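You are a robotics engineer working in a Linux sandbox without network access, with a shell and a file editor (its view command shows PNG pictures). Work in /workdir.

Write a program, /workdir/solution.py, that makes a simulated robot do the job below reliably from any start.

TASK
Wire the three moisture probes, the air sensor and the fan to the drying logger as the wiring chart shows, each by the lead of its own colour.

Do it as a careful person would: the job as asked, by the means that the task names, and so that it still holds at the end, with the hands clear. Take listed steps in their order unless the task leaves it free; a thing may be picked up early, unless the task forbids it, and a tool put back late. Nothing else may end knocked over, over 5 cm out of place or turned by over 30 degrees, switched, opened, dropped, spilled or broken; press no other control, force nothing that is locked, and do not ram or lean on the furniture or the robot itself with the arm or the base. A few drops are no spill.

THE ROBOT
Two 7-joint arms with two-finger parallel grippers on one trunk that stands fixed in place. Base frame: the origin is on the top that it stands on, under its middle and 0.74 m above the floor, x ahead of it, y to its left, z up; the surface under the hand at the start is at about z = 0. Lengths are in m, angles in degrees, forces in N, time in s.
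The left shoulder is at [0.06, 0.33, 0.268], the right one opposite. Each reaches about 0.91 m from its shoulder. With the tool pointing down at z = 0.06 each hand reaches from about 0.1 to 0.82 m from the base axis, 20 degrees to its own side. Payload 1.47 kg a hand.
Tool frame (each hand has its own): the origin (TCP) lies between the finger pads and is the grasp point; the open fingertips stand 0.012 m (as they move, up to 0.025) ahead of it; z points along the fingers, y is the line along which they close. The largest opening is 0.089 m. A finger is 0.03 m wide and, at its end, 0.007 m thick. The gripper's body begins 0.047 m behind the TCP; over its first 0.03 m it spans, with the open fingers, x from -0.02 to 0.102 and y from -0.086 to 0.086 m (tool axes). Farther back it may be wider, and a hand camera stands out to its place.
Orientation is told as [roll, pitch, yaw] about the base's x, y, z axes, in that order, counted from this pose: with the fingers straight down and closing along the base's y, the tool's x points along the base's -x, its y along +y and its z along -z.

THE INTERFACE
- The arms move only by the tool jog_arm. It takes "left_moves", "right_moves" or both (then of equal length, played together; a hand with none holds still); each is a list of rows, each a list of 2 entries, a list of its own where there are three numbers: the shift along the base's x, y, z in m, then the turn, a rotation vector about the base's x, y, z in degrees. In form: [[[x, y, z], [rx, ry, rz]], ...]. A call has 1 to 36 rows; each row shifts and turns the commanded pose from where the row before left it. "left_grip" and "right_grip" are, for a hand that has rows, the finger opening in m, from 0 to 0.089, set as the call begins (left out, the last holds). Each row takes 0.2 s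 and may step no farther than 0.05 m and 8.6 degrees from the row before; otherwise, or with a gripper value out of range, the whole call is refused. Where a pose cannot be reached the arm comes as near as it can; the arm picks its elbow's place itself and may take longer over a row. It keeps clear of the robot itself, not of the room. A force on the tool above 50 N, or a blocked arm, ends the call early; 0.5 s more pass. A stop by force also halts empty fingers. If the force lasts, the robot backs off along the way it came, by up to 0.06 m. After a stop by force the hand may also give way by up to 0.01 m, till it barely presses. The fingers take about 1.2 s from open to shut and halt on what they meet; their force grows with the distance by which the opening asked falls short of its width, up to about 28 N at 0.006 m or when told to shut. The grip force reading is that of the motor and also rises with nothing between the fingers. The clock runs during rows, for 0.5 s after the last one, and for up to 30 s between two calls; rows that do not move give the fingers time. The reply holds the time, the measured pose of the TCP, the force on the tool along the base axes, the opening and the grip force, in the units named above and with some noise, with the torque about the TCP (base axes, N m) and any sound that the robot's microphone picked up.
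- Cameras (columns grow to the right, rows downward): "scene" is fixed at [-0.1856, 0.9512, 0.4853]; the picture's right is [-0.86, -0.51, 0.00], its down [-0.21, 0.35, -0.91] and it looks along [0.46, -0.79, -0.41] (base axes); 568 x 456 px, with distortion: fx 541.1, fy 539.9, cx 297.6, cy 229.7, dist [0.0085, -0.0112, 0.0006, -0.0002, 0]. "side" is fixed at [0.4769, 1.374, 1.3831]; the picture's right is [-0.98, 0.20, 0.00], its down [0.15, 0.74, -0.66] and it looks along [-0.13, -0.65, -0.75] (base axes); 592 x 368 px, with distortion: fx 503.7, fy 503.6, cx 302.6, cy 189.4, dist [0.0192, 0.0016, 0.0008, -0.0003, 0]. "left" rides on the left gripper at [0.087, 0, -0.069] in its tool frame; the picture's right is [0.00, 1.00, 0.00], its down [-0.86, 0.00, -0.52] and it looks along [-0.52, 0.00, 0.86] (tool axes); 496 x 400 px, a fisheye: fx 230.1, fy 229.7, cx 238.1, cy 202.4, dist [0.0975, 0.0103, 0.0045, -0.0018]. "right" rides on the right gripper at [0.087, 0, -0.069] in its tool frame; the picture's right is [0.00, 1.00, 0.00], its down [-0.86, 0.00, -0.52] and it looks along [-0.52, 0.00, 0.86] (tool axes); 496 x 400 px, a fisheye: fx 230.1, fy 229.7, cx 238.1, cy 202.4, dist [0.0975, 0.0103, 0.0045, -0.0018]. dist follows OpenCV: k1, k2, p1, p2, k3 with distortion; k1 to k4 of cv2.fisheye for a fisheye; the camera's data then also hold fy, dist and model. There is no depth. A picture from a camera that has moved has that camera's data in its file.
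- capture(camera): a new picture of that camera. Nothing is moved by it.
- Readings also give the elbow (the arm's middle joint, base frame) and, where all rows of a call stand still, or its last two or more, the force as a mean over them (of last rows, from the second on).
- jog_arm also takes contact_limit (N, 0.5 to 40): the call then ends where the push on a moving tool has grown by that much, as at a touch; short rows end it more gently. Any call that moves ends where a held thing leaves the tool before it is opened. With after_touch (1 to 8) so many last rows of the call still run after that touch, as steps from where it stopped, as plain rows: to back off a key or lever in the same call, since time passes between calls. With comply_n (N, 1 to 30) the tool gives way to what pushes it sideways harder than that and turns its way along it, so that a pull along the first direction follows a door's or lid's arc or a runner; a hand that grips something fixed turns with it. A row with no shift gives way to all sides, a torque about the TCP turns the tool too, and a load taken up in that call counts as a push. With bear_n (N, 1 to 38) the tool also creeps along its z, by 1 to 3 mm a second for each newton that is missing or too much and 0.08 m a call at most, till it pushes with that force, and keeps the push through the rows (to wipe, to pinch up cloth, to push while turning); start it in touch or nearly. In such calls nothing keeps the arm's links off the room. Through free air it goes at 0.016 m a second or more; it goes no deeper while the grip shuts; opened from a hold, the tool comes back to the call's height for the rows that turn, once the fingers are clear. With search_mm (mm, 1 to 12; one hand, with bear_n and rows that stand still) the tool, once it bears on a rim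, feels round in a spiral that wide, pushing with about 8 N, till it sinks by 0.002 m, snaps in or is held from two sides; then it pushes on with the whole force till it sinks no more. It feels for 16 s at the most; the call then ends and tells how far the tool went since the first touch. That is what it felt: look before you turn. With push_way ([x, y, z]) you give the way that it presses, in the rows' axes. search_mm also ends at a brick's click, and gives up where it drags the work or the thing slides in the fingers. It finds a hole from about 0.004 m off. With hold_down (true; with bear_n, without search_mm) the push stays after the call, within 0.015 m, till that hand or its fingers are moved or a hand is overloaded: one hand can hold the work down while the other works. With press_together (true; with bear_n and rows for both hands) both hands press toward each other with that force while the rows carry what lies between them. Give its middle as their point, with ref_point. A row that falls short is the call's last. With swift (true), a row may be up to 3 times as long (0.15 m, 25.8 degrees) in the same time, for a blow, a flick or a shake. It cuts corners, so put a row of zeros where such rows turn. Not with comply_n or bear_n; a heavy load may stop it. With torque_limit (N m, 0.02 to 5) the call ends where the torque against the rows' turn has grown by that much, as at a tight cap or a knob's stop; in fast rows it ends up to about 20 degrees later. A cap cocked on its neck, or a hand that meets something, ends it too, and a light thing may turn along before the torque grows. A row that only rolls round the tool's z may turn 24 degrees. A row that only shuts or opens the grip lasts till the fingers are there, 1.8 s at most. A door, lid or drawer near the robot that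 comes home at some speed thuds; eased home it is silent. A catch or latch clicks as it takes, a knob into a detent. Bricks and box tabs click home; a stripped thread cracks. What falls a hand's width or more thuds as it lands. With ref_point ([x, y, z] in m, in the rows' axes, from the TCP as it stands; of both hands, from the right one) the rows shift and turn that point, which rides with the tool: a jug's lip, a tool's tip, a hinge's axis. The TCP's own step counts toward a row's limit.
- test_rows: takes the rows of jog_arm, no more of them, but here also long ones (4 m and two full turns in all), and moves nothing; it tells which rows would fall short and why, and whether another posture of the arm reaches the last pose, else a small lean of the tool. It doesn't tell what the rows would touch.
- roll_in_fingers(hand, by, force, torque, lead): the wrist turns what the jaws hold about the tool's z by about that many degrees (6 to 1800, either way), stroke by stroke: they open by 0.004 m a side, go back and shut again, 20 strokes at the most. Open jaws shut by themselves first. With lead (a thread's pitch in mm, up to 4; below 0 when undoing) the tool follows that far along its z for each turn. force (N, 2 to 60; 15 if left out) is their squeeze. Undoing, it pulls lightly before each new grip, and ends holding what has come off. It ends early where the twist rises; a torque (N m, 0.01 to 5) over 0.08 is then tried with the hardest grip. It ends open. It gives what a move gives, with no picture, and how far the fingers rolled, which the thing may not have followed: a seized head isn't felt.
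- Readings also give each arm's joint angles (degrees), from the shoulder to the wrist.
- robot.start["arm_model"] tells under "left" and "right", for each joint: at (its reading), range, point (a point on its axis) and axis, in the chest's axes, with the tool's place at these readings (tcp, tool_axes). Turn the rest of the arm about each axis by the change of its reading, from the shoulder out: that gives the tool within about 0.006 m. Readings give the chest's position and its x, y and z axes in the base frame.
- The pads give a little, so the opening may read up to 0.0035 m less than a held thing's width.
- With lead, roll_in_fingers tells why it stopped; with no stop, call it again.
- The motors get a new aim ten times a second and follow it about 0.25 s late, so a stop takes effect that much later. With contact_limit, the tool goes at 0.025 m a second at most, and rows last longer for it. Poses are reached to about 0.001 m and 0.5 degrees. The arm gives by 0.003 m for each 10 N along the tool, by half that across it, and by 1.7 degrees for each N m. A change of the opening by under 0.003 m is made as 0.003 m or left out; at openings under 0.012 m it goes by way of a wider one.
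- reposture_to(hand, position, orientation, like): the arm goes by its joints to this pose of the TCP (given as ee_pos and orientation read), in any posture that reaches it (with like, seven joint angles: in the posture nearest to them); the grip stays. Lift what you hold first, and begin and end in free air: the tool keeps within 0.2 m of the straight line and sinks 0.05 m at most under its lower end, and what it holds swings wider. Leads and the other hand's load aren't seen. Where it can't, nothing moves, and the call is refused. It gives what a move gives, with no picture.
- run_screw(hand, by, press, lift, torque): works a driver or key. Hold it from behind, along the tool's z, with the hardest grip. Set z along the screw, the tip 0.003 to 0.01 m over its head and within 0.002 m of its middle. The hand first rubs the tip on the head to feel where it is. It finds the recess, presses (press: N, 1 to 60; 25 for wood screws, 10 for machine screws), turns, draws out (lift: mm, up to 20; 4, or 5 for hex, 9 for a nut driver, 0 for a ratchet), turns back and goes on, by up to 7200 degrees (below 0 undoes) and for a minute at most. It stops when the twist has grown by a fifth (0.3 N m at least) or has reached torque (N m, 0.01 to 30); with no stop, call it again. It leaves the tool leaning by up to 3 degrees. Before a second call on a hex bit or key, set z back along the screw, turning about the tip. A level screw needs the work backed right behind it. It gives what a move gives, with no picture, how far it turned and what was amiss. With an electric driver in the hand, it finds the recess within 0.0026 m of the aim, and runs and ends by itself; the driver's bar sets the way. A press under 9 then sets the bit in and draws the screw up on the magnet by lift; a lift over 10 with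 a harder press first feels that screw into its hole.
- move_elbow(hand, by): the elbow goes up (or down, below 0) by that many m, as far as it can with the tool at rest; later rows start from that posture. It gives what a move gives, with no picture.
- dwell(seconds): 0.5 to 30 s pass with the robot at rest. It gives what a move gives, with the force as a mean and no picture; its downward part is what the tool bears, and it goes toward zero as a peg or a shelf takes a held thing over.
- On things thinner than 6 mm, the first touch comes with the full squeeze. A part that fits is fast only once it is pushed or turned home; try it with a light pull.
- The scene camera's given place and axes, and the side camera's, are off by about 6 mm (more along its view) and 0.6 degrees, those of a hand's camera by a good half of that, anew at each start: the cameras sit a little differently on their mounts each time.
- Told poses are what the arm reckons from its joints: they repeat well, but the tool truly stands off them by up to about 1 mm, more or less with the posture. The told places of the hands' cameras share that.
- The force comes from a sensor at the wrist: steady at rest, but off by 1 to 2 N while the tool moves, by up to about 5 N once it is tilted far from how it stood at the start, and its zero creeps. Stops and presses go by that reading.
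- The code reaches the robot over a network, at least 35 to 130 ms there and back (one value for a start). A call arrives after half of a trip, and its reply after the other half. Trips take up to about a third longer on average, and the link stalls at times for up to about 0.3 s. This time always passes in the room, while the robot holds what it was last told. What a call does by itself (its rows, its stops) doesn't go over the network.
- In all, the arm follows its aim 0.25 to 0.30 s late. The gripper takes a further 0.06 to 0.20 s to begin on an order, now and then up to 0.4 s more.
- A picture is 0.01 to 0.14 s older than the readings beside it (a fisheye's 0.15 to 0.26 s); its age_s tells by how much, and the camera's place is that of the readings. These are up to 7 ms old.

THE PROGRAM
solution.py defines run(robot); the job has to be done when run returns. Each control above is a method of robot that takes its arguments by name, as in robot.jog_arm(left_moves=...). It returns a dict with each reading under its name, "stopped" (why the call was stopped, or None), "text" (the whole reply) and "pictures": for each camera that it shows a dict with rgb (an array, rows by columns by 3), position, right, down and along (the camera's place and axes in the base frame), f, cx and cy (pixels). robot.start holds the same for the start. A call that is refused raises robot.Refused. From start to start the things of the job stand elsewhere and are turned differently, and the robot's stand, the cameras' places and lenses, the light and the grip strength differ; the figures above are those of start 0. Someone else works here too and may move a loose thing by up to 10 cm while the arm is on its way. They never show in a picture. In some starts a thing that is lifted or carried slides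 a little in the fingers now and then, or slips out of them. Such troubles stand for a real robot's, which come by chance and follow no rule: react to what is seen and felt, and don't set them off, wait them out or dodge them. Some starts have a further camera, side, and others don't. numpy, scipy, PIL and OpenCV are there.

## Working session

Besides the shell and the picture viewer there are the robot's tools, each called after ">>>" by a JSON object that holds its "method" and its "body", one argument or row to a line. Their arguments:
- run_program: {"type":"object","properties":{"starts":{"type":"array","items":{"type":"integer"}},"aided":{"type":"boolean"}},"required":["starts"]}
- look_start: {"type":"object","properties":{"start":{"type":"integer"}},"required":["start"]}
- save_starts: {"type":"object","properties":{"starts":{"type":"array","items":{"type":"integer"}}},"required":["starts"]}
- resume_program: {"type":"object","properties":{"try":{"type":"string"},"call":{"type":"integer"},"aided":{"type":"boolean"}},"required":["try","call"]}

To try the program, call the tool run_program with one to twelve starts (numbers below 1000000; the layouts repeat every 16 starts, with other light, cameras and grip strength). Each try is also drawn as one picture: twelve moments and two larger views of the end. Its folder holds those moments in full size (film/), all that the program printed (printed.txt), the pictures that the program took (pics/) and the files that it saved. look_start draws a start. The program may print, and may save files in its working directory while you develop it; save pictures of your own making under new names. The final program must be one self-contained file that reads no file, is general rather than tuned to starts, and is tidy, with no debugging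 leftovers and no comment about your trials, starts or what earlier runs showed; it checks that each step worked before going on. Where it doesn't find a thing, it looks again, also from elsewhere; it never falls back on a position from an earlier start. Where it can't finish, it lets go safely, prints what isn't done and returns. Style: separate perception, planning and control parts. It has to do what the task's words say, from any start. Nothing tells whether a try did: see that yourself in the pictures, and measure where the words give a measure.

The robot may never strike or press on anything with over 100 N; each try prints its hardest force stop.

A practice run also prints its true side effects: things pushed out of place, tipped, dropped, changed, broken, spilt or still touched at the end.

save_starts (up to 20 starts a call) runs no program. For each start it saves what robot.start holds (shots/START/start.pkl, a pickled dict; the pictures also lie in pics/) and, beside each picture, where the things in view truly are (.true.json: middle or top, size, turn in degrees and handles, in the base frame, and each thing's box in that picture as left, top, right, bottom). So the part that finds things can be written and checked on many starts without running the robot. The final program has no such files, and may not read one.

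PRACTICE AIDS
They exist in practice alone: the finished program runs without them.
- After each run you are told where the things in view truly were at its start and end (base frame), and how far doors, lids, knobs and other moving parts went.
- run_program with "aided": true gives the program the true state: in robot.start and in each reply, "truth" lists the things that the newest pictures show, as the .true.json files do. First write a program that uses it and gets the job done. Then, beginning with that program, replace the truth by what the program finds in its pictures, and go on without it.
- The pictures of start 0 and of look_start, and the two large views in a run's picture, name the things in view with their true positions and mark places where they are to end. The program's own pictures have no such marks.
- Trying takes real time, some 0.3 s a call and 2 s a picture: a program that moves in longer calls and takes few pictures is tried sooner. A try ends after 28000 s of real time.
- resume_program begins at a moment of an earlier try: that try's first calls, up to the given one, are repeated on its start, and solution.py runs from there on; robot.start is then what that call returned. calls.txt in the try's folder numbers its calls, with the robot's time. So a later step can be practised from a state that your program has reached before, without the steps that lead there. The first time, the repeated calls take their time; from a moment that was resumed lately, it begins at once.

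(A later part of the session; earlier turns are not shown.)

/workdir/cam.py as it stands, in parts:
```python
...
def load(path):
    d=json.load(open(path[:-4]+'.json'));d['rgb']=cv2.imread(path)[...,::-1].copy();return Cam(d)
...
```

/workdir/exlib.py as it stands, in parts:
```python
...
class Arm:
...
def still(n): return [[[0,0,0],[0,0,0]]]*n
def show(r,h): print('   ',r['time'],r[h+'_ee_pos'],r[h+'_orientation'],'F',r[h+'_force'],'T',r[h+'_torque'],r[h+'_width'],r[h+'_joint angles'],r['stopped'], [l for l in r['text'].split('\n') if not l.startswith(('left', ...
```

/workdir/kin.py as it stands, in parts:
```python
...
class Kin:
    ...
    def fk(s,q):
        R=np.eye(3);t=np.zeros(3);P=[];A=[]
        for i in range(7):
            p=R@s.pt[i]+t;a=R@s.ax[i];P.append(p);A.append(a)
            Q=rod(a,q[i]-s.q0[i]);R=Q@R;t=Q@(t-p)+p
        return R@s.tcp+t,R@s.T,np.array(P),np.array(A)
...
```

```bash
cd /workdir; grep -v "^right t" runs/004_start1/printed.txt | sed -E 's/\[[-0-9., ]{38,}\]//; s/stopped in row ([0-9]+) \(right hand\): ([^;]{0,40})[^]]*\[/STOP \2 [/; s/stopped in row.*//' | cut -c1-210
```

```text
    38.2 [0.3449, -0.0001, 0.0638] [0.0, 0.0, -0.1] F [-0.4, 0.0, -0.2] T [-0.01, -0.07, 0.01] 0.0141  None []
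    40.1 [0.3454, 0.0002, 0.0641] [0.1, 0.0, -0.1] F [0.3, 0.0, 0.0] T [-0.01, 0.04, 0.01] 0.0141  None []
===== 0 0 bear
    41.6 [0.3453, -0.0, 0.0638] [0.0, 0.0, -0.1] F [0.3, 0.0, -0.1] T [0.0, 0.03, 0.0] 0.0141  None []
    42.9 [0.3453, 0.0001, 0.0638] [0.0, 0.0, -0.1] F [0.0, 0.1, 0.0] T [-0.01, 0.0, 0.01] 0.0141  None []
    44.4 [0.3576, 0.0002, 0.0635] [0.0, 0.0, -0.1] F [-0.3, -0.2, 0.0] T [0.02, -0.05, 0.0] 0.0141  None []
    47.1 [0.3641, -0.0, 0.0631] [-0.2, 0.3, 0.1] F [-9.9, -2.0, 4.0] T [-0.03, -0.08, -0.06] 0.0141  None []
    49.8 [0.3719, 0.0001, 0.0631] [-0.5, 0.8, 0.1] F [-19.7, -6.2, 9.5] T [-0.1, 0.04, -0.16] 0.0144  None []
    52.5 [0.3749, 0.0002, 0.0618] [-0.7, 1.8, 0.3] F [-29.2, -6.5, 8.7] T [-0.1, 0.44, -0.27] 0.0144  None []
    54.0 [0.3749, 0.0002, 0.0617] [-0.7, 1.8, 0.3] F [-29.1, -6.6, 8.3] T [-0.04, 0.36, -0.28] 0.0144  None []
    55.1 [0.3749, 0.0001, 0.0617] [-0.6, 1.7, 0.3] F [-23.3, -5.7, 6.2] T [-0.08, 0.54, -0.17] 0.0144  None []
    56.1 [0.3749, 0.0001, 0.0617] [-0.5, 1.6, 0.2] F [-19.7, -4.0, 4.2] T [-0.01, 0.44, -0.16] 0.0144  None []
    57.2 [0.3749, -0.0, 0.0617] [-0.4, 1.5, 0.1] F [-14.1, -3.0, 1.9] T [-0.02, 0.49, -0.12] 0.0141  None []
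    60.2 [0.3472, 0.0002, 0.0637] [0.0, 0.0, -0.1] F [0.1, -0.1, -0.4] T [0.0, 0.01, 0.01] 0.0141  None []
===== 0 0 search
    61.8 [0.345, -0.0001, 0.0636] [0.0, 0.0, -0.1] F [0.0, 0.1, 0.0] T [-0.02, 0.0, 0.0] 0.0141  None []
    63.1 [0.345, -0.0001, 0.0636] [0.0, 0.0, -0.1] F [-0.2, 0.0, 0.1] T [0.0, -0.03, 0.01] 0.0141  None []
    64.6 [0.357, -0.0004, 0.0634] [0.0, 0.0, -0.1] F [-0.5, 0.0, 0.0] T [0.01, -0.07, 0.01] 0.0141  None []
    70.6 [0.3757, -0.0001, 0.0632] [-1.0, 3.0, 0.4] F [-1.2, 0.0, -0.4] T [0.01, 0.06, 0.01] 0.0141  STOP it sank and bears again, or is held from [0.0101, 0.0, 0.0001]', '
    72.1 [0.3755, -0.0001, 0.0629] [-1.2, 2.6, 0.4] F [-0.3, 0.1, -0.5] T [0.02, 0.04, 0.02] 0.0141  None []
    73.2 [0.3754, -0.0001, 0.0628] [-1.1, 2.4, 0.3] F [4.9, 0.8, -2.2] T [0.03, 0.0, 0.05] 0.0141  None []
    74.3 [0.3753, -0.0002, 0.0629] [-1.0, 2.4, 0.2] F [9.6, 2.5, -5.5] T [0.06, 0.08, 0.11] 0.0141  None []
    75.4 [0.3695, -0.0001, 0.063] [-1.1, 2.4, 0.2] F [7.3, 1.1, -4.4] T [0.06, 0.04, 0.07] 0.0141  None []
    78.4 [0.33, -0.0003, 0.0634] [-1.2, 2.5, 0.4] F [0.2, -0.5, -0.3] T [0.08, 0.03, 0.01] 0.0141  None []
===== 0.001 0 bear
    80.3 [0.3453, 0.0011, 0.0636] [0.2, 0.2, 0.0] F [-0.2, -0.2, 0.1] T [0.02, -0.04, 0.01] 0.0141  None []
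    81.6 [0.3453, 0.0012, 0.0636] [0.2, 0.2, 0.0] F [-0.3, -0.1, 0.1] T [0.02, -0.05, 0.01] 0.0141  None []
    83.1 [0.3563, 0.0008, 0.0629] [0.1, 0.3, 0.0] F [-2.4, -1.3, -0.7] T [-0.02, 0.0, -0.04] 0.0141  None []
    85.8 [0.3673, -0.0, 0.0622] [-0.1, 0.8, 0.1] F [-9.5, -2.8, -1.1] T [-0.04, 0.15, -0.08] 0.0141  None []
    88.5 [0.3753, -0.0, 0.0621] [-0.5, 1.2, 0.2] F [-20.2, -7.5, 4.4] T [-0.11, 0.22, -0.22] 0.0141  None []
    91.2 [0.3844, -0.0001, 0.0612] [-0.6, 1.9, 0.3] F [-26.1, -8.3, 3.8] T [-0.17, 0.26, -0.28] 0.0144  None []
    92.8 [0.3844, -0.0001, 0.0612] [-0.6, 1.7, 0.2] F [-26.2, -9.0, 4.7] T [-0.14, 0.35, -0.25] 0.0141  None []
    93.9 [0.3845, -0.0002, 0.0612] [-0.5, 1.7, 0.2] F [-21.4, -6.0, 1.7] T [-0.15, 0.3, -0.32] 0.0141  None []
    95.0 [0.3845, -0.0002, 0.0612] [-0.4, 1.6, 0.1] F [-16.0, -5.5, 0.3] T [-0.08, 0.4, -0.17] 0.0141  None []
    96.1 [0.3844, -0.0002, 0.0612] [-0.2, 1.5, 0.1] F [-10.5, -4.4, -1.7] T [-0.05, 0.47, -0.09] 0.0141  None []
    99.0 [0.3695, -0.0, 0.0663] [0.5, -1.5, -0.7] F [22.6, -0.6, -4.9] T [0.05, -0.49, 0.09] 0.0141  None []
===== 0 0.001 bear
    100.7 [0.3297, 0.0006, 0.0624] [-0.2, 1.6, 0.7] F [0.1, -0.4, -0.2] T [0.06, 0.01, 0.01] 0.0144  None []
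    102.0 [0.345, 0.0, 0.0647] [-0.2, 1.6, 0.7] F [-0.1, -0.1, 0.2] T [0.01, -0.03, 0.01] 0.0144  None []
    103.1 [0.3461, 0.0004, 0.0645] [-0.2, 1.6, 0.7] F [-0.5, -0.2, 0.3] T [0.01, -0.08, 0.01] 0.0144  STOP the force on the tool changed by as much ["
    105.8 [0.3465, 0.0003, 0.0641] [-0.4, 1.8, 0.7] F [-8.6, -2.7, 3.3] T [-0.02, -0.08, -0.13] 0.0144  None []
    108.5 [0.3578, -0.0001, 0.0636] [-0.7, 2.8, 0.9] F [-19.1, -5.2, 5.9] T [-0.1, 0.3, -0.25] 0.0144  None []
    111.2 [0.3621, -0.0001, 0.0617] [-0.9, 3.5, 0.9] F [-29.5, -6.6, 5.3] T [-0.07, 0.41, -0.42] 0.0144  None []
    112.8 [0.3621, -0.0002, 0.0617] [-0.9, 3.5, 0.9] F [-29.8, -6.7, 5.5] T [-0.06, 0.38, -0.41] 0.0144  None []
    113.9 [0.3621, -0.0002, 0.0617] [-0.8, 3.5, 0.8] F [-24.2, -6.0, 3.6] T [-0.05, 0.44, -0.35] 0.0144  None []
    115.1 [0.3621, -0.0003, 0.0617] [-0.7, 3.3, 0.8] F [-20.2, -4.9, 1.8] T [-0.03, 0.44, -0.31] 0.0144  None []
    116.2 [0.3621, -0.0003, 0.0617] [-0.6, 3.2, 0.7] F [-15.0, -4.4, 0.4] T [0.0, 0.43, -0.24] 0.0144  None []
    119.1 [0.3346, -0.0001, 0.0646] [-0.2, 1.6, 0.7] F [-0.1, 0.1, -0.2] T [-0.01, -0.02, 0.01] 0.0141  None []
===== 0.002 0 search
    120.8 [0.345, 0.0028, 0.0634] [-0.2, 0.0, 0.0] F [-0.3, -0.1, 0.0] T [0.01, -0.04, 0.01] 0.0141  None []
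    122.1 [0.3448, 0.0026, 0.0634] [-0.2, 0.0, 0.0] F [-0.6, 0.1, 0.3] T [0.01, -0.09, 0.01] 0.0141  None []
    123.5 [0.3497, 0.0019, 0.0638] [-0.2, 0.0, 0.1] F [-0.4, -0.2, -0.4] T [0.02, -0.03, -0.01] 0.0141  STOP the force on the tool changed by as much ["
    130.2 [0.3828, 0.0004, 0.0645] [-2.5, 7.8, -0.5] F [-1.0, -1.0, 0.1] T [0.05, -0.08, -0.01] 0.0141  STOP it sank and bears again, or is held from [0.0235, 0.0001, 0.0013]', 'heard: snap', '
    131.6 [0.3828, 0.0004, 0.0645] [-2.6, 7.8, -0.5] F [-0.8, -0.2, -0.1] T [-0.01, -0.1, 0.0] 0.0141  None []
    132.8 [0.3828, 0.0005, 0.0645] [-2.5, 7.6, -0.6] F [4.6, 0.4, -1.9] T [0.05, -0.15, 0.06] 0.0141  None []
    133.8 [0.3827, 0.0005, 0.0644] [-2.4, 7.5, -0.6] F [9.0, 1.9, -3.7] T [0.05, -0.09, 0.1] 0.0141  None []
    135.0 [0.3826, 0.0003, 0.0642] [-2.2, 7.2, -0.6] F [15.1, 4.3, -6.2] T [0.12, -0.14, 0.18] 0.0141  None []
    137.9 [0.3379, 0.0009, 0.0649] [-2.6, 7.8, -0.4] F [0.1, -0.2, 0.1] T [0.04, 0.0, 0.01] 0.0141  None ['heard: pop']
===== 0 -0.002 search
    139.8 [0.3449, -0.0005, 0.0616] [0.1, 0.0, 0.0] F [-0.4, -0.2, 0.0] T [0.02, -0.06, 0.01] 0.0141  None []
    141.2 [0.3448, -0.0005, 0.0615] [0.1, 0.0, 0.0] F [-0.3, -0.4, -0.1] T [0.05, -0.04, 0.01] 0.0141  None []
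    142.8 [0.3522, -0.0003, 0.0602] [0.0, 0.5, 0.1] F [-0.9, 0.2, -1.8] T [-0.01, 0.03, 0.02] 0.0141  STOP the force on the tool changed by as much ["
    151.9 [0.3833, -0.0001, 0.0641] [0.6, 5.7, 0.1] F [-1.3, -0.8, -0.3] T [0.01, -0.01, -0.03] 0.0141  STOP it sank and bears again, or is held from [0.0242, -0.0004, 0.0043]', 'heard: snap', '
    153.4 [0.3833, -0.0001, 0.0641] [0.6, 5.7, 0.1] F [-0.3, -0.1, 0.1] T [0.02, -0.01, 0.0] 0.0141  None []
    154.4 [0.3832, -0.0001, 0.064] [0.7, 5.6, 0.0] F [4.9, 0.5, -1.8] T [0.02, -0.06, 0.04] 0.0141  None []
    155.6 [0.3832, -0.0001, 0.0639] [0.8, 5.4, 0.0] F [8.7, 1.3, -3.2] T [0.07, -0.06, 0.07] 0.0141  None []
    156.6 [0.3831, -0.0002, 0.0638] [1.0, 5.2, -0.1] F [15.2, 4.4, -6.2] T [0.1, -0.07, 0.16] 0.0141  None []
    159.5 [0.3381, -0.0012, 0.0644] [0.6, 5.8, 0.1] F [-0.1, -0.1, -0.1] T [0.0, -0.02, 0.02] 0.0141  None ['heard: pop']
===== 0 0.0035 search
    161.2 [0.3452, 0.001, 0.0672] [0.0, -0.2, 0.0] F [0.0, -0.3, 0.0] T [0.04, 0.0, 0.01] 0.0141  None []
    162.5 [0.3447, 0.0, 0.0674] [0.0, -0.2, 0.0] F [-0.1, -0.2, -0.1] T [0.03, -0.02, 0.01] 0.0141  None []
    164.0 [0.3501, -0.0001, 0.067] [0.0, -0.1, 0.0] F [-1.2, -0.4, -0.3] T [0.07, -0.07, 0.01] 0.0141  STOP the force on the tool changed by as much ["
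    172.5 [0.3829, -0.0002, 0.0647] [-0.8, 6.9, 0.1] F [-1.5, 0.1, 0.4] T [0.03, -0.06, -0.01] 0.0141  STOP it sank and bears again, or is held from [0.033, -0.0002, -0.002]', 'heard: snap', '
    173.9 [0.3829, -0.0002, 0.0647] [-0.8, 6.9, 0.1] F [-0.8, -0.5, 0.1] T [0.08, -0.08, 0.0] 0.0141  None []
    175.0 [0.3828, -0.0001, 0.0646] [-0.7, 6.8, 0.0] F [4.6, 0.8, -1.9] T [0.04, -0.11, 0.05] 0.0141  None []
    176.1 [0.3828, -0.0001, 0.0645] [-0.6, 6.6, 0.0] F [8.5, 1.8, -3.4] T [0.08, -0.11, 0.09] 0.0141  None []
    177.2 [0.3827, -0.0002, 0.0644] [-0.4, 6.4, -0.1] F [14.9, 5.0, -6.5] T [0.11, -0.13, 0.18] 0.0141  None []
    180.2 [0.3383, -0.0006, 0.0646] [-0.8, 7.0, 0.1] F [-0.1, -0.3, -0.3] T [0.05, -0.02, 0.01] 0.0141  None ['heard: pop']
```

```bash
cd /workdir; cat exlib.py - > solution.py <<'E'
import json
def run(robot):
    R=Arm(robot,'right');h='right'
    def brief(r,t=''): print(t,r['time'],r[h+'_ee_pos'],r[h+'_orientation'],'F',r.get(h+'_mean force',r[h+'_force']),'T',r[h+'_torque'],(r['stopped'] or '')[:60],[l for l in r['text'].split('\n') if l.startswith('heard')])
    r=robot.move_elbow(hand=h,by=0.3);show(r,h)
    r=robot.jog_arm(right_moves=[[[0.003,0,0],[0,0,0]]]*4+still(2));brief(r)
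    for k in range(12):
        r=robot.jog_arm(right_moves=[[[0.001,0,0],[0,0,0]]]*3+still(3),comply_n=1,ref_point=[0.02,0,-0.019]);brief(r,'comply')
        if 'snap' in r['text']:break
    r=robot.jog_arm(right_moves=still(6),comply_n=1);brief(r,'relax')
    log=[]
    r=robot.jog_arm(right_moves=still(4));brief(r)
    log.append(([0]*6,r[h+'_ee_pos'],r[h+'_orientation'],r[h+'_mean force'],r[h+'_torque'],r[h+'_joint angles']))
    for i,a in enumerate([0.005,0.003,0.003,1.2,1.2,1.2]):
        cur=np.zeros(6)
        for s in (1,-1,0):
            w=np.zeros(6);w[i]=a*s;d=w-cur;cur=w
            r=robot.jog_arm(right_moves=[[list(d[:3]),list(d[3:])]]+still(5));brief(r,str(w))
            log.append((list(w),r[h+'_ee_pos'],r[h+'_orientation'],r[h+'_mean force'],r[h+'_torque'],r[h+'_joint angles']))
    json.dump(log,open('stiff.json','w'))
E
```

```text
(no output)
```

>>> {"method": "resume_program", "body": {
  "try": "runs/003_start1",
  "call": 25
}}

```text
start 1: the program ran to its end; ended at 103 s after 34 calls; force stops 0; side effects: dt yellow lead a is still touched; picture: runs/005_start1/film.png
truly, at the start (base frame, m): blue lead middle [0.256, 0.405, 0.003]; blue plug middle [0.365, 0.45, 0.007], turned -100.0 degrees; blue plug middle [0.344, 0.326, 0.007], turned -100.0 degrees; white lead middle [0.187, 0.192, 0.003]; white plug middle [0.296, 0.237, 0.007], turned -100.0 degrees; white plug middle [0.275, 0.113, 0.007], turned -100.0 degrees; red lead middle [0.252, -0.052, 0.004]; red plug middle [0.35, -0.028, 0.007], turned -96.0 degrees; red plug middle [0.337, -0.154, 0.007], turned -96.0 degrees; black lead middle [0.197, -0.14, 0.003]; black plug middle [0.3, -0.103, 0.007], turned -105.0 degrees; black plug middle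 [0.267, -0.225, 0.007], turned -105.0 degrees; yellow lead middle [0.231, -0.345, 0.003]; yellow plug middle [0.337, -0.292, 0.007], turned -96.0 degrees; yellow plug middle [0.324, -0.418, 0.007], turned -96.0 degrees; wiring chart middle [0.647, -0.097, 0.169], turned -89.0 degrees
truly, at the end (base frame, m): blue lead middle [0.256, 0.405, 0.003]; blue plug middle [0.365, 0.45, 0.007], turned -100.0 degrees; blue plug middle [0.344, 0.326, 0.007], turned -100.0 degrees; white lead middle [0.187, 0.192, 0.003]; white plug middle [0.296, 0.237, 0.007], turned -100.0 degrees; white plug middle [0.275, 0.113, 0.007], turned -100.0 degrees; red lead middle [0.252, -0.052, 0.004]; red plug middle [0.35, -0.028, 0.007], turned -96.0 degrees; red plug middle [0.337, -0.154, 0.007], turned -96.0 degrees; black lead middle [0.197, -0.14, 0.003]; black plug middle [0.3, -0.103, 0.007], turned -105.0 degrees; black plug middle [0.267, -0.225, 0.007], turned -106.0 degrees; yellow lead middle [0.245, -0.117, 0.014]; yellow plug middle [0.376, 0.0, 0.047], turned -89.0 degrees; yellow plug middle [0.288, -0.295, 0.007], turned -136.0 degrees; wiring chart middle [0.647, -0.097, 0.169], turned -89.0 degrees
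.04, -15.53] T [0.2, 0.39, 0.24]  []
relax 66.7 [0.364, -0.0012, 0.0658] [0.6, 0.7, 0.7] F [-10.02, 11.6, -16.14] T [0.21, 0.4, 0.26]  []
 68.2 [0.364, -0.0013, 0.0658] [0.6, 0.7, 0.7] F [-10.04, 11.51, -16.11] T [0.25, 0.34, 0.27]  []
[0.005 0.    0.    0.    0.    0.   ] 70.1 [0.364, -0.0012, 0.0658] [0.4, 0.7, 0.9] F [-18.23, 8.49, -12.73] T [0.24, 0.2, 0.17]  []
[-0.005  0.     0.     0.     0.     0.   ] 72.0 [0.3639, -0.0013, 0.0659] [0.7, 0.2, 0.7] F [-1.52, 12.51, -17.77] T [0.21, 0.27, 0.37]  []
[0. 0. 0. 0. 0. 0.] 73.9 [0.3639, -0.0013, 0.0659] [0.6, 0.2, 0.8] F [-11.18, 10.54, -14.26] T [0.25, 0.11, 0.27]  []
[0.    0.003 0.    0.    0.    0.   ] 75.8 [0.3639, -0.0012, 0.066] [0.3, 0.2, 0.7] F [-11.91, 3.12, -10.69] T [0.19, 0.09, 0.31]  []
[ 0.    -0.003  0.     0.     0.     0.   ] 77.7 [0.364, -0.0014, 0.066] [0.8, 0.3, 0.8] F [-10.19, 15.78, -16.69] T [0.25, 0.24, 0.26]  []
[0. 0. 0. 0. 0. 0.] 79.7 [0.364, -0.0014, 0.066] [0.7, 0.3, 0.9] F [-11.25, 10.77, -14.26] T [0.3, 0.16, 0.31]  []
[0.    0.    0.003 0.    0.    0.   ] 81.6 [0.364, -0.0014, 0.066] [0.7, 0.3, 0.9] F [-8.59, 14.32, -22.63] T [0.26, 0.13, 0.33]  []
[ 0.     0.    -0.003  0.     0.     0.   ] 83.5 [0.364, -0.0013, 0.066] [0.6, 0.3, 0.9] F [-12.02, 6.87, -6.45] T [0.21, 0.27, 0.34]  []
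[0. 0. 0. 0. 0. 0.] 85.4 [0.364, -0.0013, 0.066] [0.6, 0.3, 0.8] F [-9.51, 10.4, -14.52] T [0.22, 0.23, 0.33]  []
[0.  0.  0.  1.2 0.  0. ] 87.3 [0.3643, -0.0015, 0.0662] [1.6, 0.4, 0.6] F [-9.2, 10.16, -14.21] T [0.11, 0.28, 0.37]  []
[ 0.   0.   0.  -1.2  0.   0. ] 89.2 [0.364, -0.0011, 0.0665] [-0.5, 0.2, 0.7] F [-10.4, 10.6, -13.58] T [0.32, 0.25, 0.44]  []
[0. 0. 0. 0. 0. 0.] 91.1 [0.3641, -0.0014, 0.0666] [0.5, 0.4, 0.6] F [-8.68, 10.17, -14.14] T [0.18, 0.38, 0.42]  []
[0.  0.  0.  0.  1.2 0. ] 93.0 [0.3644, -0.0015, 0.0668] [0.7, 1.2, 0.7] F [-9.36, 9.91, -14.41] T [0.2, 0.1, 0.42]  []
[ 0.   0.   0.   0.  -1.2  0. ] 94.9 [0.364, -0.0015, 0.0668] [0.7, -0.4, 0.7] F [-8.95, 10.09, -14.37] T [0.23, 0.56, 0.3]  []
[0. 0. 0. 0. 0. 0.] 96.8 [0.3641, -0.0014, 0.0669] [0.5, -0.1, 0.6] F [-9.33, 9.91, -14.6] T [0.28, 0.09, 0.43]  []
[0.  0.  0.  0.  0.  1.2] 98.7 [0.3643, -0.0015, 0.067] [0.6, 0.1, 1.2] F [-9.24, 10.78, -14.45] T [0.19, 0.23, -0.01]  []
[ 0.   0.   0.   0.   0.  -1.2] 100.6 [0.3643, -0.0014, 0.067] [0.7, 0.1, 0.2] F [-8.68, 9.8, -14.42] T [0.23, 0.24, 0.65]  []
[0. 0. 0. 0. 0. 0.] 102.5 [0.3644, -0.0014, 0.067] [0.6, 0.1, 0.5] F [-9.16, 10.23, -14.56] T [0.23, 0.18, 0.38]  []
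```

```bash
cd /workdir; head -14 runs/005_start1/printed.txt | cut -c1-200; ls runs/005_start1; cat > t5.py <<'E'
from kin import *
import json
from scipy.optimize import least_squares
np.set_printoptions(suppress=True,precision=3,linewidth=200)
d=pickle.load(open('shots/1/start.pkl','rb'));K=Kin(d,'right')
L=json.load(open('runs/005_start1/stiff.json'))
X=[];W=[]
for w,p,o,F,T,q in L:
    X.append(np.r_[np.array(w[:3])-p,np.radians(np.array(w[3:])-o)]);W.append(np.r_[F,T])
X=np.array(X);W=np.array(W)
dX=X[1::3]-X[2::3];dW=-(W[1::3]-W[2::3])
print(dX*1000);print(dW)
x,T,P,A=K.fk(np.radians(q));J=np.r_[np.cross(A,x-P).T,A.T]
def res(c):
    C=J@np.diag(np.exp(c))@J.T
    return np.r_[((dX@np.linalg.inv(C)-dW)/[1,1,1,.06,.06,.06]).ravel(),0.3*(c-c.mean())]
s=least_squares(res,np.log(np.ones(7)/800));print(1/np.exp(s.x),s.fun[:36].reshape(6,6))
E
python3 t5.py
```

```text
    40.1 [0.3447, 0.0006, 0.0643] [0.1, 0.0, -0.1] F [-0.1, -0.2, -0.2] T [0.02, -0.03, 0.0] 0.0141 [175.1, -16.6, -126.4, 134.8, -22.3, 37.2, -114.4] None []
 42.0 [0.3569, -0.0003, 0.0637] [0.0, 0.1, -0.1] F [-0.45, 0.47, -0.86] T [-0.01, -0.02, 0.02]  []
comply 43.9 [0.36, -0.0002, 0.0637] [0.0, 0.2, -0.1] F [0.04, 0.03, -1.54] T [0.03, 0.1, 0.02]  []
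comply 45.7 [0.3619, -0.0004, 0.0638] [0.0, 0.2, 0.0] F [-1.64, 0.45, -2.35] T [0.07, 0.08, 0.03]  []
comply 47.6 [0.3635, 0.0001, 0.0637] [0.0, 0.3, 0.0] F [-3.37, 0.33, -1.63] T [0.08, 0.09, 0.05]  []
comply 49.7 [0.3636, -0.0001, 0.0638] [0.1, 0.5, 0.2] F [-4.36, 1.39, -3.36] T [0.1, 0.17, 0.09]  []
comply 51.6 [0.3638, -0.0004, 0.064] [0.1, 0.7, 0.4] F [-4.42, 3.21, -6.07] T [0.08, 0.31, 0.17]  []
comply 53.5 [0.364, -0.0008, 0.0642] [0.2, 0.9, 0.5] F [-4.88, 5.38, -8.95] T [0.13, 0.37, 0.2]  []
comply 55.4 [0.3639, -0.0009, 0.0647] [0.3, 0.9, 0.4] F [-5.3, 5.92, -10.16] T [0.15, 0.43, 0.25]  []
comply 57.3 [0.3641, -0.001, 0.0655] [0.4, 0.9, 0.5] F [-6.64, 6.44, -10.43] T [0.19, 0.43, 0.27]  []
comply 59.2 [0.3641, -0.0011, 0.0658] [0.4, 1.1, 0.6] F [-7.51, 7.12, -10.85] T [0.14, 0.45, 0.28]  []
comply 61.1 [0.3641, -0.0011, 0.0658] [0.4, 1.0, 0.6] F [-8.33, 8.79, -13.33] T [0.18, 0.43, 0.26]  []
comply 63.0 [0.364, -0.0012, 0.0658] [0.5, 0.7, 0.6] F [-9.49, 10.0, -14.49] T [0.16, 0.46, 0.25]  []
comply 64.8 [0.364, -0.0012, 0.0658] [0.5, 0.7, 0.7] F [-10.86, 11.04, -15.53] T [0.2, 0.39, 0.24]  []
calls.txt
film
film.png
printed.txt
solution.py
stiff.json
[[ 9.9   -0.1    0.1    5.236 -8.727 -3.491]
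 [ 0.1    5.8    0.     8.727  1.745  1.745]
 [ 0.     0.1    6.    -1.745  0.     0.   ]
 [-0.3    0.4    0.3    5.236 -3.491  1.745]
 [-0.4    0.     0.     0.    13.963  0.   ]
 [ 0.     0.1    0.     1.745  0.    24.435]]
[[16.71  4.02 -5.04 -0.03  0.07  0.2 ]
 [ 1.72 12.66 -6.    0.06  0.15 -0.05]
 [-3.43 -7.45 16.18 -0.05  0.14  0.01]
 [-1.2   0.44  0.63  0.21 -0.03  0.07]
 [ 0.41  0.18  0.04  0.03  0.46 -0.12]
 [ 0.56 -0.98  0.03  0.04  0.01  0.66]]
[ 0.311 83.348 28.03   0.169 11.171 25.717  7.453] [[-14.157  -1.413   0.805  -4.764   3.085  -2.539]
 [ -0.037 -10.822   3.124  -3.085   2.063   0.831]
 [  0.889   4.476 -10.349   1.719  -1.615   0.911]
 [  0.403  -1.261  -0.252   2.424  -4.09   -1.396]
 [  0.628   0.526   0.137  -5.137   3.387   4.11 ]
 [ -0.31    0.652   0.244   1.576   3.151  -7.981]]
```

```bash
cd /workdir; cat >> t5.py <<'E'
sg=np.array([.0002]*3+[.003]*3)
def res(c):
    C=J@np.diag(np.exp(c[:7]))@J.T
    return np.r_[((dW@C-dX)/sg).ravel(),0.5*(c[:7]-c[:7].mean())]
s=least_squares(res,np.log(np.ones(7)/800));print(1/np.exp(s.x),s.fun[:36].reshape(6,6))
C=J@np.diag(np.exp(s.x))@J.T;print(C*1000)
print(np.linalg.lstsq(dW[:3,:3],dX[:3,:3],rcond=None)[0]*1000)
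E
python3 t5.py | tail -16
```

```text
 [ -0.31    0.652   0.244   1.576   3.151  -7.981]]
[48963.563   301.379   388.414   767.979   169.538   301.126    35.152] [[ -5.     -4.119  12.077  -0.791  -3.303   1.491]
 [ -9.261  -0.063   8.302   2.18    0.019   0.355]
 [  8.061   1.209 -16.443  -0.281  -2.995   0.355]
 [ -1.883   2.658  -0.16   -1.114   1.327   0.519]
 [  0.35   -0.318  -1.672   0.157  -3.762  -1.847]
 [  0.998  -1.62    0.075  -1.029  -0.837  -0.948]]
[[ 0.629 -0.119  0.19  -0.008 -1.351 -0.396]
 [-0.119  0.605  0.28   1.424 -0.239  0.564]
 [ 0.19   0.28   0.347  0.508 -1.005  0.247]
 [-0.008  1.424  0.508  4.551  0.074 -0.211]
 [-1.351 -0.239 -1.005  0.074  6.398 -3.07 ]
 [-0.396  0.564  0.247 -0.211 -3.07  33.933]]
[[ 0.635 -0.069  0.102]
 [-0.019  0.593  0.22 ]
 [ 0.126  0.265  0.494]]
```

```bash
cd /workdir; cat exlib.py - > solution.py <<'E'
def run(robot):
    h='right'
    def heard(r): return [l for l in r['text'].split('\n') if l.startswith('heard')]
    r=robot.reposture_to(hand=h,position=[0.345,0,0.0637],orientation=[0,0,0],like=[42,10,1,135,0,35,-137]);show(r,h)
    r=robot.jog_arm(right_moves=still(3));show(r,h)
    r=robot.jog_arm(right_moves=[[list(np.array([0.35,0,0.0637])-r['right_ee_pos']),[0,0,0]]]+still(4));show(r,h)
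    F0=np.array(r['right_mean force']);mouth=np.array([0.4,0,0.045])
    cmd=np.zeros(6)
    for k in range(50):
        p=np.array(r['right_ee_pos']);F=np.array(r['right_mean force'])-F0;T=np.array(r['right_torque'])
        depth=p[0]-0.355
        c=mouth+[max(depth,0)/2,0,0]
        M=T-np.cross(c-p,F)
        print(k,p,r['right_orientation'],'F',F.round(1),'M',M.round(2),'cmd',(cmd[:3]*1000).round(1),cmd[3:].round(1),heard(r))
        if 'snap' in r['text'] or F[0]<-26:break
        adv=0.002 if np.hypot(F[1],F[2])<1.2 else 0.0
        d=np.array([adv,0.00035*F[1],0.00035*F[2]]);w=1.5*M*[0,1,1]*(depth>0.004)
        d2=d+np.cross(np.radians(w),p-c)
        cmd+=np.r_[d2,w]
        r=robot.jog_arm(right_moves=[[list(d2),list(w)]]+still(3))
E
```

```text
(no output)
```

>>> {"method": "resume_program", "body": {
  "try": "runs/003_start1",
  "call": 25
}}

```text
start 1: the program ran to its end; ended at 91 s after 34 calls; force stops 0; side effects: dt yellow lead a is still touched; dt yellow lead is still touched; picture: runs/006_start1/film.png
truly, at the start (base frame, m): blue lead middle [0.256, 0.405, 0.003]; blue plug middle [0.365, 0.45, 0.007], turned -100.0 degrees; blue plug middle [0.344, 0.326, 0.007], turned -100.0 degrees; white lead middle [0.187, 0.192, 0.003]; white plug middle [0.296, 0.237, 0.007], turned -100.0 degrees; white plug middle [0.275, 0.113, 0.007], turned -100.0 degrees; red lead middle [0.252, -0.052, 0.004]; red plug middle [0.35, -0.028, 0.007], turned -96.0 degrees; red plug middle [0.337, -0.154, 0.007], turned -96.0 degrees; black lead middle [0.197, -0.14, 0.003]; black plug middle [0.3, -0.103, 0.007], turned -105.0 degrees; black plug middle [0.267, -0.225, 0.007], turned -105.0 degrees; yellow lead middle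 [0.231, -0.345, 0.003]; yellow plug middle [0.337, -0.292, 0.007], turned -96.0 degrees; yellow plug middle [0.324, -0.418, 0.007], turned -96.0 degrees; wiring chart middle [0.647, -0.097, 0.169], turned -89.0 degrees
truly, at the end (base frame, m): blue lead middle [0.256, 0.405, 0.003]; blue plug middle [0.365, 0.45, 0.007], turned -100.0 degrees; blue plug middle [0.344, 0.326, 0.007], turned -100.0 degrees; white lead middle [0.187, 0.192, 0.003]; white plug middle [0.296, 0.237, 0.007], turned -100.0 degrees; white plug middle [0.275, 0.113, 0.007], turned -100.0 degrees; red lead middle [0.252, -0.052, 0.004]; red plug middle [0.35, -0.028, 0.007], turned -96.0 degrees; red plug middle [0.337, -0.154, 0.007], turned -96.0 degrees; black lead middle [0.197, -0.14, 0.003]; black plug middle [0.3, -0.103, 0.007], turned -105.0 degrees; black plug middle [0.268, -0.224, 0.007], turned -105.0 degrees; yellow lead middle [0.313, -0.094, 0.046]; yellow plug middle [0.393, 0.0, 0.049], turned -83.0 degrees; yellow plug middle [0.305, -0.262, 0.007], turned -164.0 degrees; wiring chart middle [0.647, -0.097, 0.169], turned -89.0 degrees
, -0.1, 0.0] F [-2.4  0.2  0.4] M [0.08 0.03 0.  ] cmd [25.9  0.4 -0.6] [ 0.  -0.4 -0. ] []
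14 [ 0.3753 -0.      0.0632] [-0.2, 0.3, 0.1] F [-5.6 -0.7  1.4] M [0.02 0.12 0.  ] cmd [27.9  0.4 -0.4] [ 0.  -0.4 -0. ] []
15 [ 3.753e-01 -2.000e-04  6.320e-02] [-0.1, 0.3, 0.1] F [-5.   0.5  0.4] M [0.04 0.07 0.  ] cmd [27.9  0.2  0.2] [ 0.  -0.2 -0. ] []
16 [ 3.754e-01 -1.000e-04  6.330e-02] [-0.2, 0.5, 0.2] F [-7.3 -0.4  1.5] M [0.03 0.17 0.01] cmd [30.   0.3  0.4] [ 0.  -0.1 -0. ] []
17 [ 3.755e-01 -1.000e-04  6.330e-02] [-0.2, 0.5, 0.2] F [-6.5  0.3 -0.7] M [0.05 0.11 0.  ] cmd [30.1  0.2  1. ] [ 0.   0.2 -0. ] []
18 [ 3.772e-01 -1.000e-04  6.400e-02] [-0.1, 1.4, 0.2] F [-10.4  -1.1   2.9] M [0.03 0.29 0.02] cmd [32.1  0.3  0.9] [ 0.   0.3 -0. ] []
19 [ 3.774e-01 -2.000e-04  6.400e-02] [0.0, 1.3, 0.2] F [-8.2  0.2  0. ] M [0.08 0.21 0.  ] cmd [32.2 -0.1  2.2] [0.  0.8 0. ] []
20 [ 3.787e-01 -2.000e-04  6.440e-02] [-0.1, 2.0, 0.3] F [-9.   0.5  0.8] M [0.08 0.23 0.  ] cmd [34.4 -0.1  2.4] [0.  1.1 0. ] []
21 [0.3806 0.     0.0649] [-0.3, 2.6, 0.4] F [-9.7 -0.6  1.2] M [0.01 0.25 0.01] cmd [36.5  0.1  2.8] [0.  1.4 0. ] []
22 [ 3.815e-01 -1.000e-04  6.550e-02] [-0.2, 2.8, 0.3] F [-8.4  0.1  0.3] M [ 0.06 -0.    0.02] cmd [36.6 -0.1  3.5] [0.  1.8 0. ] []
23 [ 3.815e-01 -1.000e-04  6.540e-02] [-0.3, 2.7, 0.3] F [-12.9  -1.2   2. ] M [ 0.04 -0.07  0.03] cmd [38.6 -0.1  3.6] [0.  1.8 0.1] []
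24 [ 3.815e-01 -1.000e-04  6.550e-02] [-0.3, 2.7, 0.3] F [-12.   -0.2  -0.1] M [ 0.03 -0.11  0.02] cmd [38.6 -0.5  4.2] [0.  1.7 0.1] []
25 [ 3.815e-01 -2.000e-04  6.540e-02] [-0.2, 2.5, 0.5] F [-14.9   0.6   0.9] M [-0.   -0.04  0.02] cmd [40.5 -0.6  4.1] [0.  1.5 0.1] []
26 [ 3.815e-01 -2.000e-04  6.540e-02] [-0.3, 2.5, 0.5] F [-17.8  -0.9   2.5] M [ 0.03 -0.07  0.02] cmd [42.5 -0.4  4.4] [0.  1.5 0.1] []
27 [ 3.815e-01 -3.000e-04  6.530e-02] [-0.2, 2.6, 0.8] F [-18.4   0.3   0.9] M [ 0.02 -0.1   0.01] cmd [42.4 -0.7  5.2] [0.  1.4 0.2] []
28 [ 3.816e-01 -2.000e-04  6.540e-02] [-0.3, 2.7, 0.8] F [-21.   -1.    2.4] M [ 0.01 -0.05  0.03] cmd [44.4 -0.6  5.4] [0.  1.2 0.2] []
29 [ 3.815e-01 -2.000e-04  6.530e-02] [-0.6, 2.5, 1.0] F [-19.9  -0.2  -0.1] M [0.   0.03 0.01] cmd [44.4 -1.   6.2] [0.  1.1 0.2] []
30 [ 3.815e-01 -3.000e-04  6.530e-02] [-0.6, 2.5, 1.2] F [-23.    0.6   0.9] M [-0.02 -0.14  0.  ] cmd [46.4 -1.1  6.2] [0.  1.2 0.2] []
31 [ 3.816e-01 -3.000e-04  6.530e-02] [-0.7, 2.7, 1.2] F [-27.   -0.2   2.8] M [-0.02 -0.13  0.02] cmd [48.3 -0.9  6.4] [0.  1.  0.3] []
```

```bash
cd /workdir; cat runs/006_start1/printed.txt | cut -c1-200
```

```text
    41.4 [0.3446, -0.0005, 0.0636] [-0.2, 0.1, 0.0] F [0.1, 0.2, -0.1] T [-0.03, 0.0, 0.0] 0.0144 [45.5, 9.7, 3.6, 135.5, -1.1, 34.9, -130.0] None []
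    42.7 [0.345, 0.0004, 0.0635] [-0.2, 0.1, 0.0] F [-0.1, 0.1, 0.0] T [0.0, -0.03, 0.0] 0.0144 [45.6, 9.9, 3.6, 135.4, -1.2, 34.9, -129.8] None []
    44.4 [0.3499, -0.0005, 0.0639] [-0.2, 0.1, 0.0] F [-0.4, 0.0, -0.3] T [0.0, -0.06, 0.0] 0.0144 [45.2, 10.2, 3.4, 134.8, -1.2, 35.2, -130.4] None []
0 [ 0.3499 -0.0005  0.0639] [-0.2, 0.1, 0.0] F [0. 0. 0.] M [ 0.   -0.06  0.  ] cmd [0. 0. 0.] [0. 0. 0.] []
1 [ 3.521e-01 -2.000e-04  6.380e-02] [-0.2, 0.1, 0.0] F [ 0.1  0.1 -0.1] M [ 0.01 -0.03 -0.01] cmd [2. 0. 0.] [0. 0. 0.] []
2 [ 3.543e-01 -3.000e-04  6.370e-02] [-0.2, 0.1, -0.1] F [ 0.1 -0.  -0.2] M [ 0.03 -0.05  0.  ] cmd [ 4.  0. -0.] [0. 0. 0.] []
3 [ 3.563e-01 -2.000e-04  6.350e-02] [-0.2, 0.1, 0.0] F [ 0.1 -0.1 -0.2] M [ 0.04 -0.05  0.  ] cmd [ 6.   0.  -0.1] [0. 0. 0.] []
4 [ 0.3572 -0.0008  0.0635] [-0.2, 0.0, -0.1] F [ 0.1 -0.1  0. ] M [ 0.04 -0.04  0.01] cmd [ 8.  -0.  -0.1] [0. 0. 0.] []
5 [ 3.598e-01 -3.000e-04  6.330e-02] [-0.2, 0.0, -0.1] F [ 0.2  0.2 -0.2] M [-0.02 -0.04 -0.01] cmd [10.  -0.  -0.1] [0. 0. 0.] []
6 [ 3.622e-01 -3.000e-04  6.320e-02] [-0.2, 0.0, -0.1] F [0.1 0.1 0.1] M [-0.   -0.06 -0.  ] cmd [12.   0.  -0.2] [ 0.  -0.1 -0. ] []
7 [ 3.642e-01 -1.000e-04  6.390e-02] [-0.2, 0.0, -0.1] F [ 0.1  0.2 -0.2] M [-0.01 -0.03 -0.01] cmd [14.   0.1 -0.3] [ 0.  -0.1 -0. ] []
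8 [ 3.664e-01 -1.000e-04  6.350e-02] [-0.2, 0.0, 0.0] F [ 0.1  0.2 -0. ] M [-0.02 -0.02 -0.01] cmd [15.9  0.1 -0.4] [ 0.  -0.2 -0. ] []
9 [3.677e-01 2.000e-04 6.340e-02] [-0.2, 0.0, 0.0] F [0.2 0.1 0. ] M [-0.01 -0.03 -0.  ] cmd [17.9  0.2 -0.4] [ 0.  -0.2 -0. ] []
10 [0.37   0.0004 0.0633] [-0.2, 0.0, -0.1] F [ 0.1  0.3 -0.2] M [-0.04 -0.05 -0.01] cmd [19.9  0.2 -0.4] [ 0.  -0.3 -0. ] []
11 [0.3719 0.0005 0.0634] [0.0, -0.3, 0.0] F [0.2 0.1 0.1] M [ 0.02 -0.03 -0.  ] cmd [21.9  0.4 -0.5] [ 0.  -0.3 -0.1] []
12 [0.3743 0.0005 0.0634] [0.0, -0.3, 0.0] F [ 0.1 -0.  -0.1] M [ 0.03 -0.01  0.01] cmd [23.9  0.4 -0.5] [ 0.  -0.4 -0.1] []
13 [ 3.75e-01 -2.00e-04  6.31e-02] [0.0, -0.1, 0.0] F [-2.4  0.2  0.4] M [0.08 0.03 0.  ] cmd [25.9  0.4 -0.6] [ 0.  -0.4 -0. ] []
14 [ 0.3753 -0.      0.0632] [-0.2, 0.3, 0.1] F [-5.6 -0.7  1.4] M [0.02 0.12 0.  ] cmd [27.9  0.4 -0.4] [ 0.  -0.4 -0. ] []
15 [ 3.753e-01 -2.000e-04  6.320e-02] [-0.1, 0.3, 0.1] F [-5.   0.5  0.4] M [0.04 0.07 0.  ] cmd [27.9  0.2  0.2] [ 0.  -0.2 -0. ] []
16 [ 3.754e-01 -1.000e-04  6.330e-02] [-0.2, 0.5, 0.2] F [-7.3 -0.4  1.5] M [0.03 0.17 0.01] cmd [30.   0.3  0.4] [ 0.  -0.1 -0. ] []
17 [ 3.755e-01 -1.000e-04  6.330e-02] [-0.2, 0.5, 0.2] F [-6.5  0.3 -0.7] M [0.05 0.11 0.  ] cmd [30.1  0.2  1. ] [ 0.   0.2 -0. ] []
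18 [ 3.772e-01 -1.000e-04  6.400e-02] [-0.1, 1.4, 0.2] F [-10.4  -1.1   2.9] M [0.03 0.29 0.02] cmd [32.1  0.3  0.9] [ 0.   0.3 -0. ] []
19 [ 3.774e-01 -2.000e-04  6.400e-02] [0.0, 1.3, 0.2] F [-8.2  0.2  0. ] M [0.08 0.21 0.  ] cmd [32.2 -0.1  2.2] [0.  0.8 0. ] []
20 [ 3.787e-01 -2.000e-04  6.440e-02] [-0.1, 2.0, 0.3] F [-9.   0.5  0.8] M [0.08 0.23 0.  ] cmd [34.4 -0.1  2.4] [0.  1.1 0. ] []
21 [0.3806 0.     0.0649] [-0.3, 2.6, 0.4] F [-9.7 -0.6  1.2] M [0.01 0.25 0.01] cmd [36.5  0.1  2.8] [0.  1.4 0. ] []
22 [ 3.815e-01 -1.000e-04  6.550e-02] [-0.2, 2.8, 0.3] F [-8.4  0.1  0.3] M [ 0.06 -0.    0.02] cmd [36.6 -0.1  3.5] [0.  1.8 0. ] []
23 [ 3.815e-01 -1.000e-04  6.540e-02] [-0.3, 2.7, 0.3] F [-12.9  -1.2   2. ] M [ 0.04 -0.07  0.03] cmd [38.6 -0.1  3.6] [0.  1.8 0.1] []
24 [ 3.815e-01 -1.000e-04  6.550e-02] [-0.3, 2.7, 0.3] F [-12.   -0.2  -0.1] M [ 0.03 -0.11  0.02] cmd [38.6 -0.5  4.2] [0.  1.7 0.1] []
25 [ 3.815e-01 -2.000e-04  6.540e-02] [-0.2, 2.5, 0.5] F [-14.9   0.6   0.9] M [-0.   -0.04  0.02] cmd [40.5 -0.6  4.1] [0.  1.5 0.1] []
26 [ 3.815e-01 -2.000e-04  6.540e-02] [-0.3, 2.5, 0.5] F [-17.8  -0.9   2.5] M [ 0.03 -0.07  0.02] cmd [42.5 -0.4  4.4] [0.  1.5 0.1] []
27 [ 3.815e-01 -3.000e-04  6.530e-02] [-0.2, 2.6, 0.8] F [-18.4   0.3   0.9] M [ 0.02 -0.1   0.01] cmd [42.4 -0.7  5.2] [0.  1.4 0.2] []
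28 [ 3.816e-01 -2.000e-04  6.540e-02] [-0.3, 2.7, 0.8] F [-21.   -1.    2.4] M [ 0.01 -0.05  0.03] cmd [44.4 -0.6  5.4] [0.  1.2 0.2] []
29 [ 3.815e-01 -2.000e-04  6.530e-02] [-0.6, 2.5, 1.0] F [-19.9  -0.2  -0.1] M [0.   0.03 0.01] cmd [44.4 -1.   6.2] [0.  1.1 0.2] []
30 [ 3.815e-01 -3.000e-04  6.530e-02] [-0.6, 2.5, 1.2] F [-23.    0.6   0.9] M [-0.02 -0.14  0.  ] cmd [46.4 -1.1  6.2] [0.  1.2 0.2] []
31 [ 3.816e-01 -3.000e-04  6.530e-02] [-0.7, 2.7, 1.2] F [-27.   -0.2   2.8] M [-0.02 -0.13  0.02] cmd [48.3 -0.9  6.4] [0.  1.  0.3] []
```

```bash
cd /workdir; ls runs/006_start1/film; python3 -c "
import cv2;i=cv2.imread('runs/006_start1/film.png');print(i.shape)"
```

```text
00_36s.png
01_43s.png
02_49s.png
03_55s.png
04_61s.png
05_67s.png
06_67s.png
07_73s.png
08_79s.png
09_85s.png
10_91s.png
11_91s.png
(1000, 1280, 3)
```

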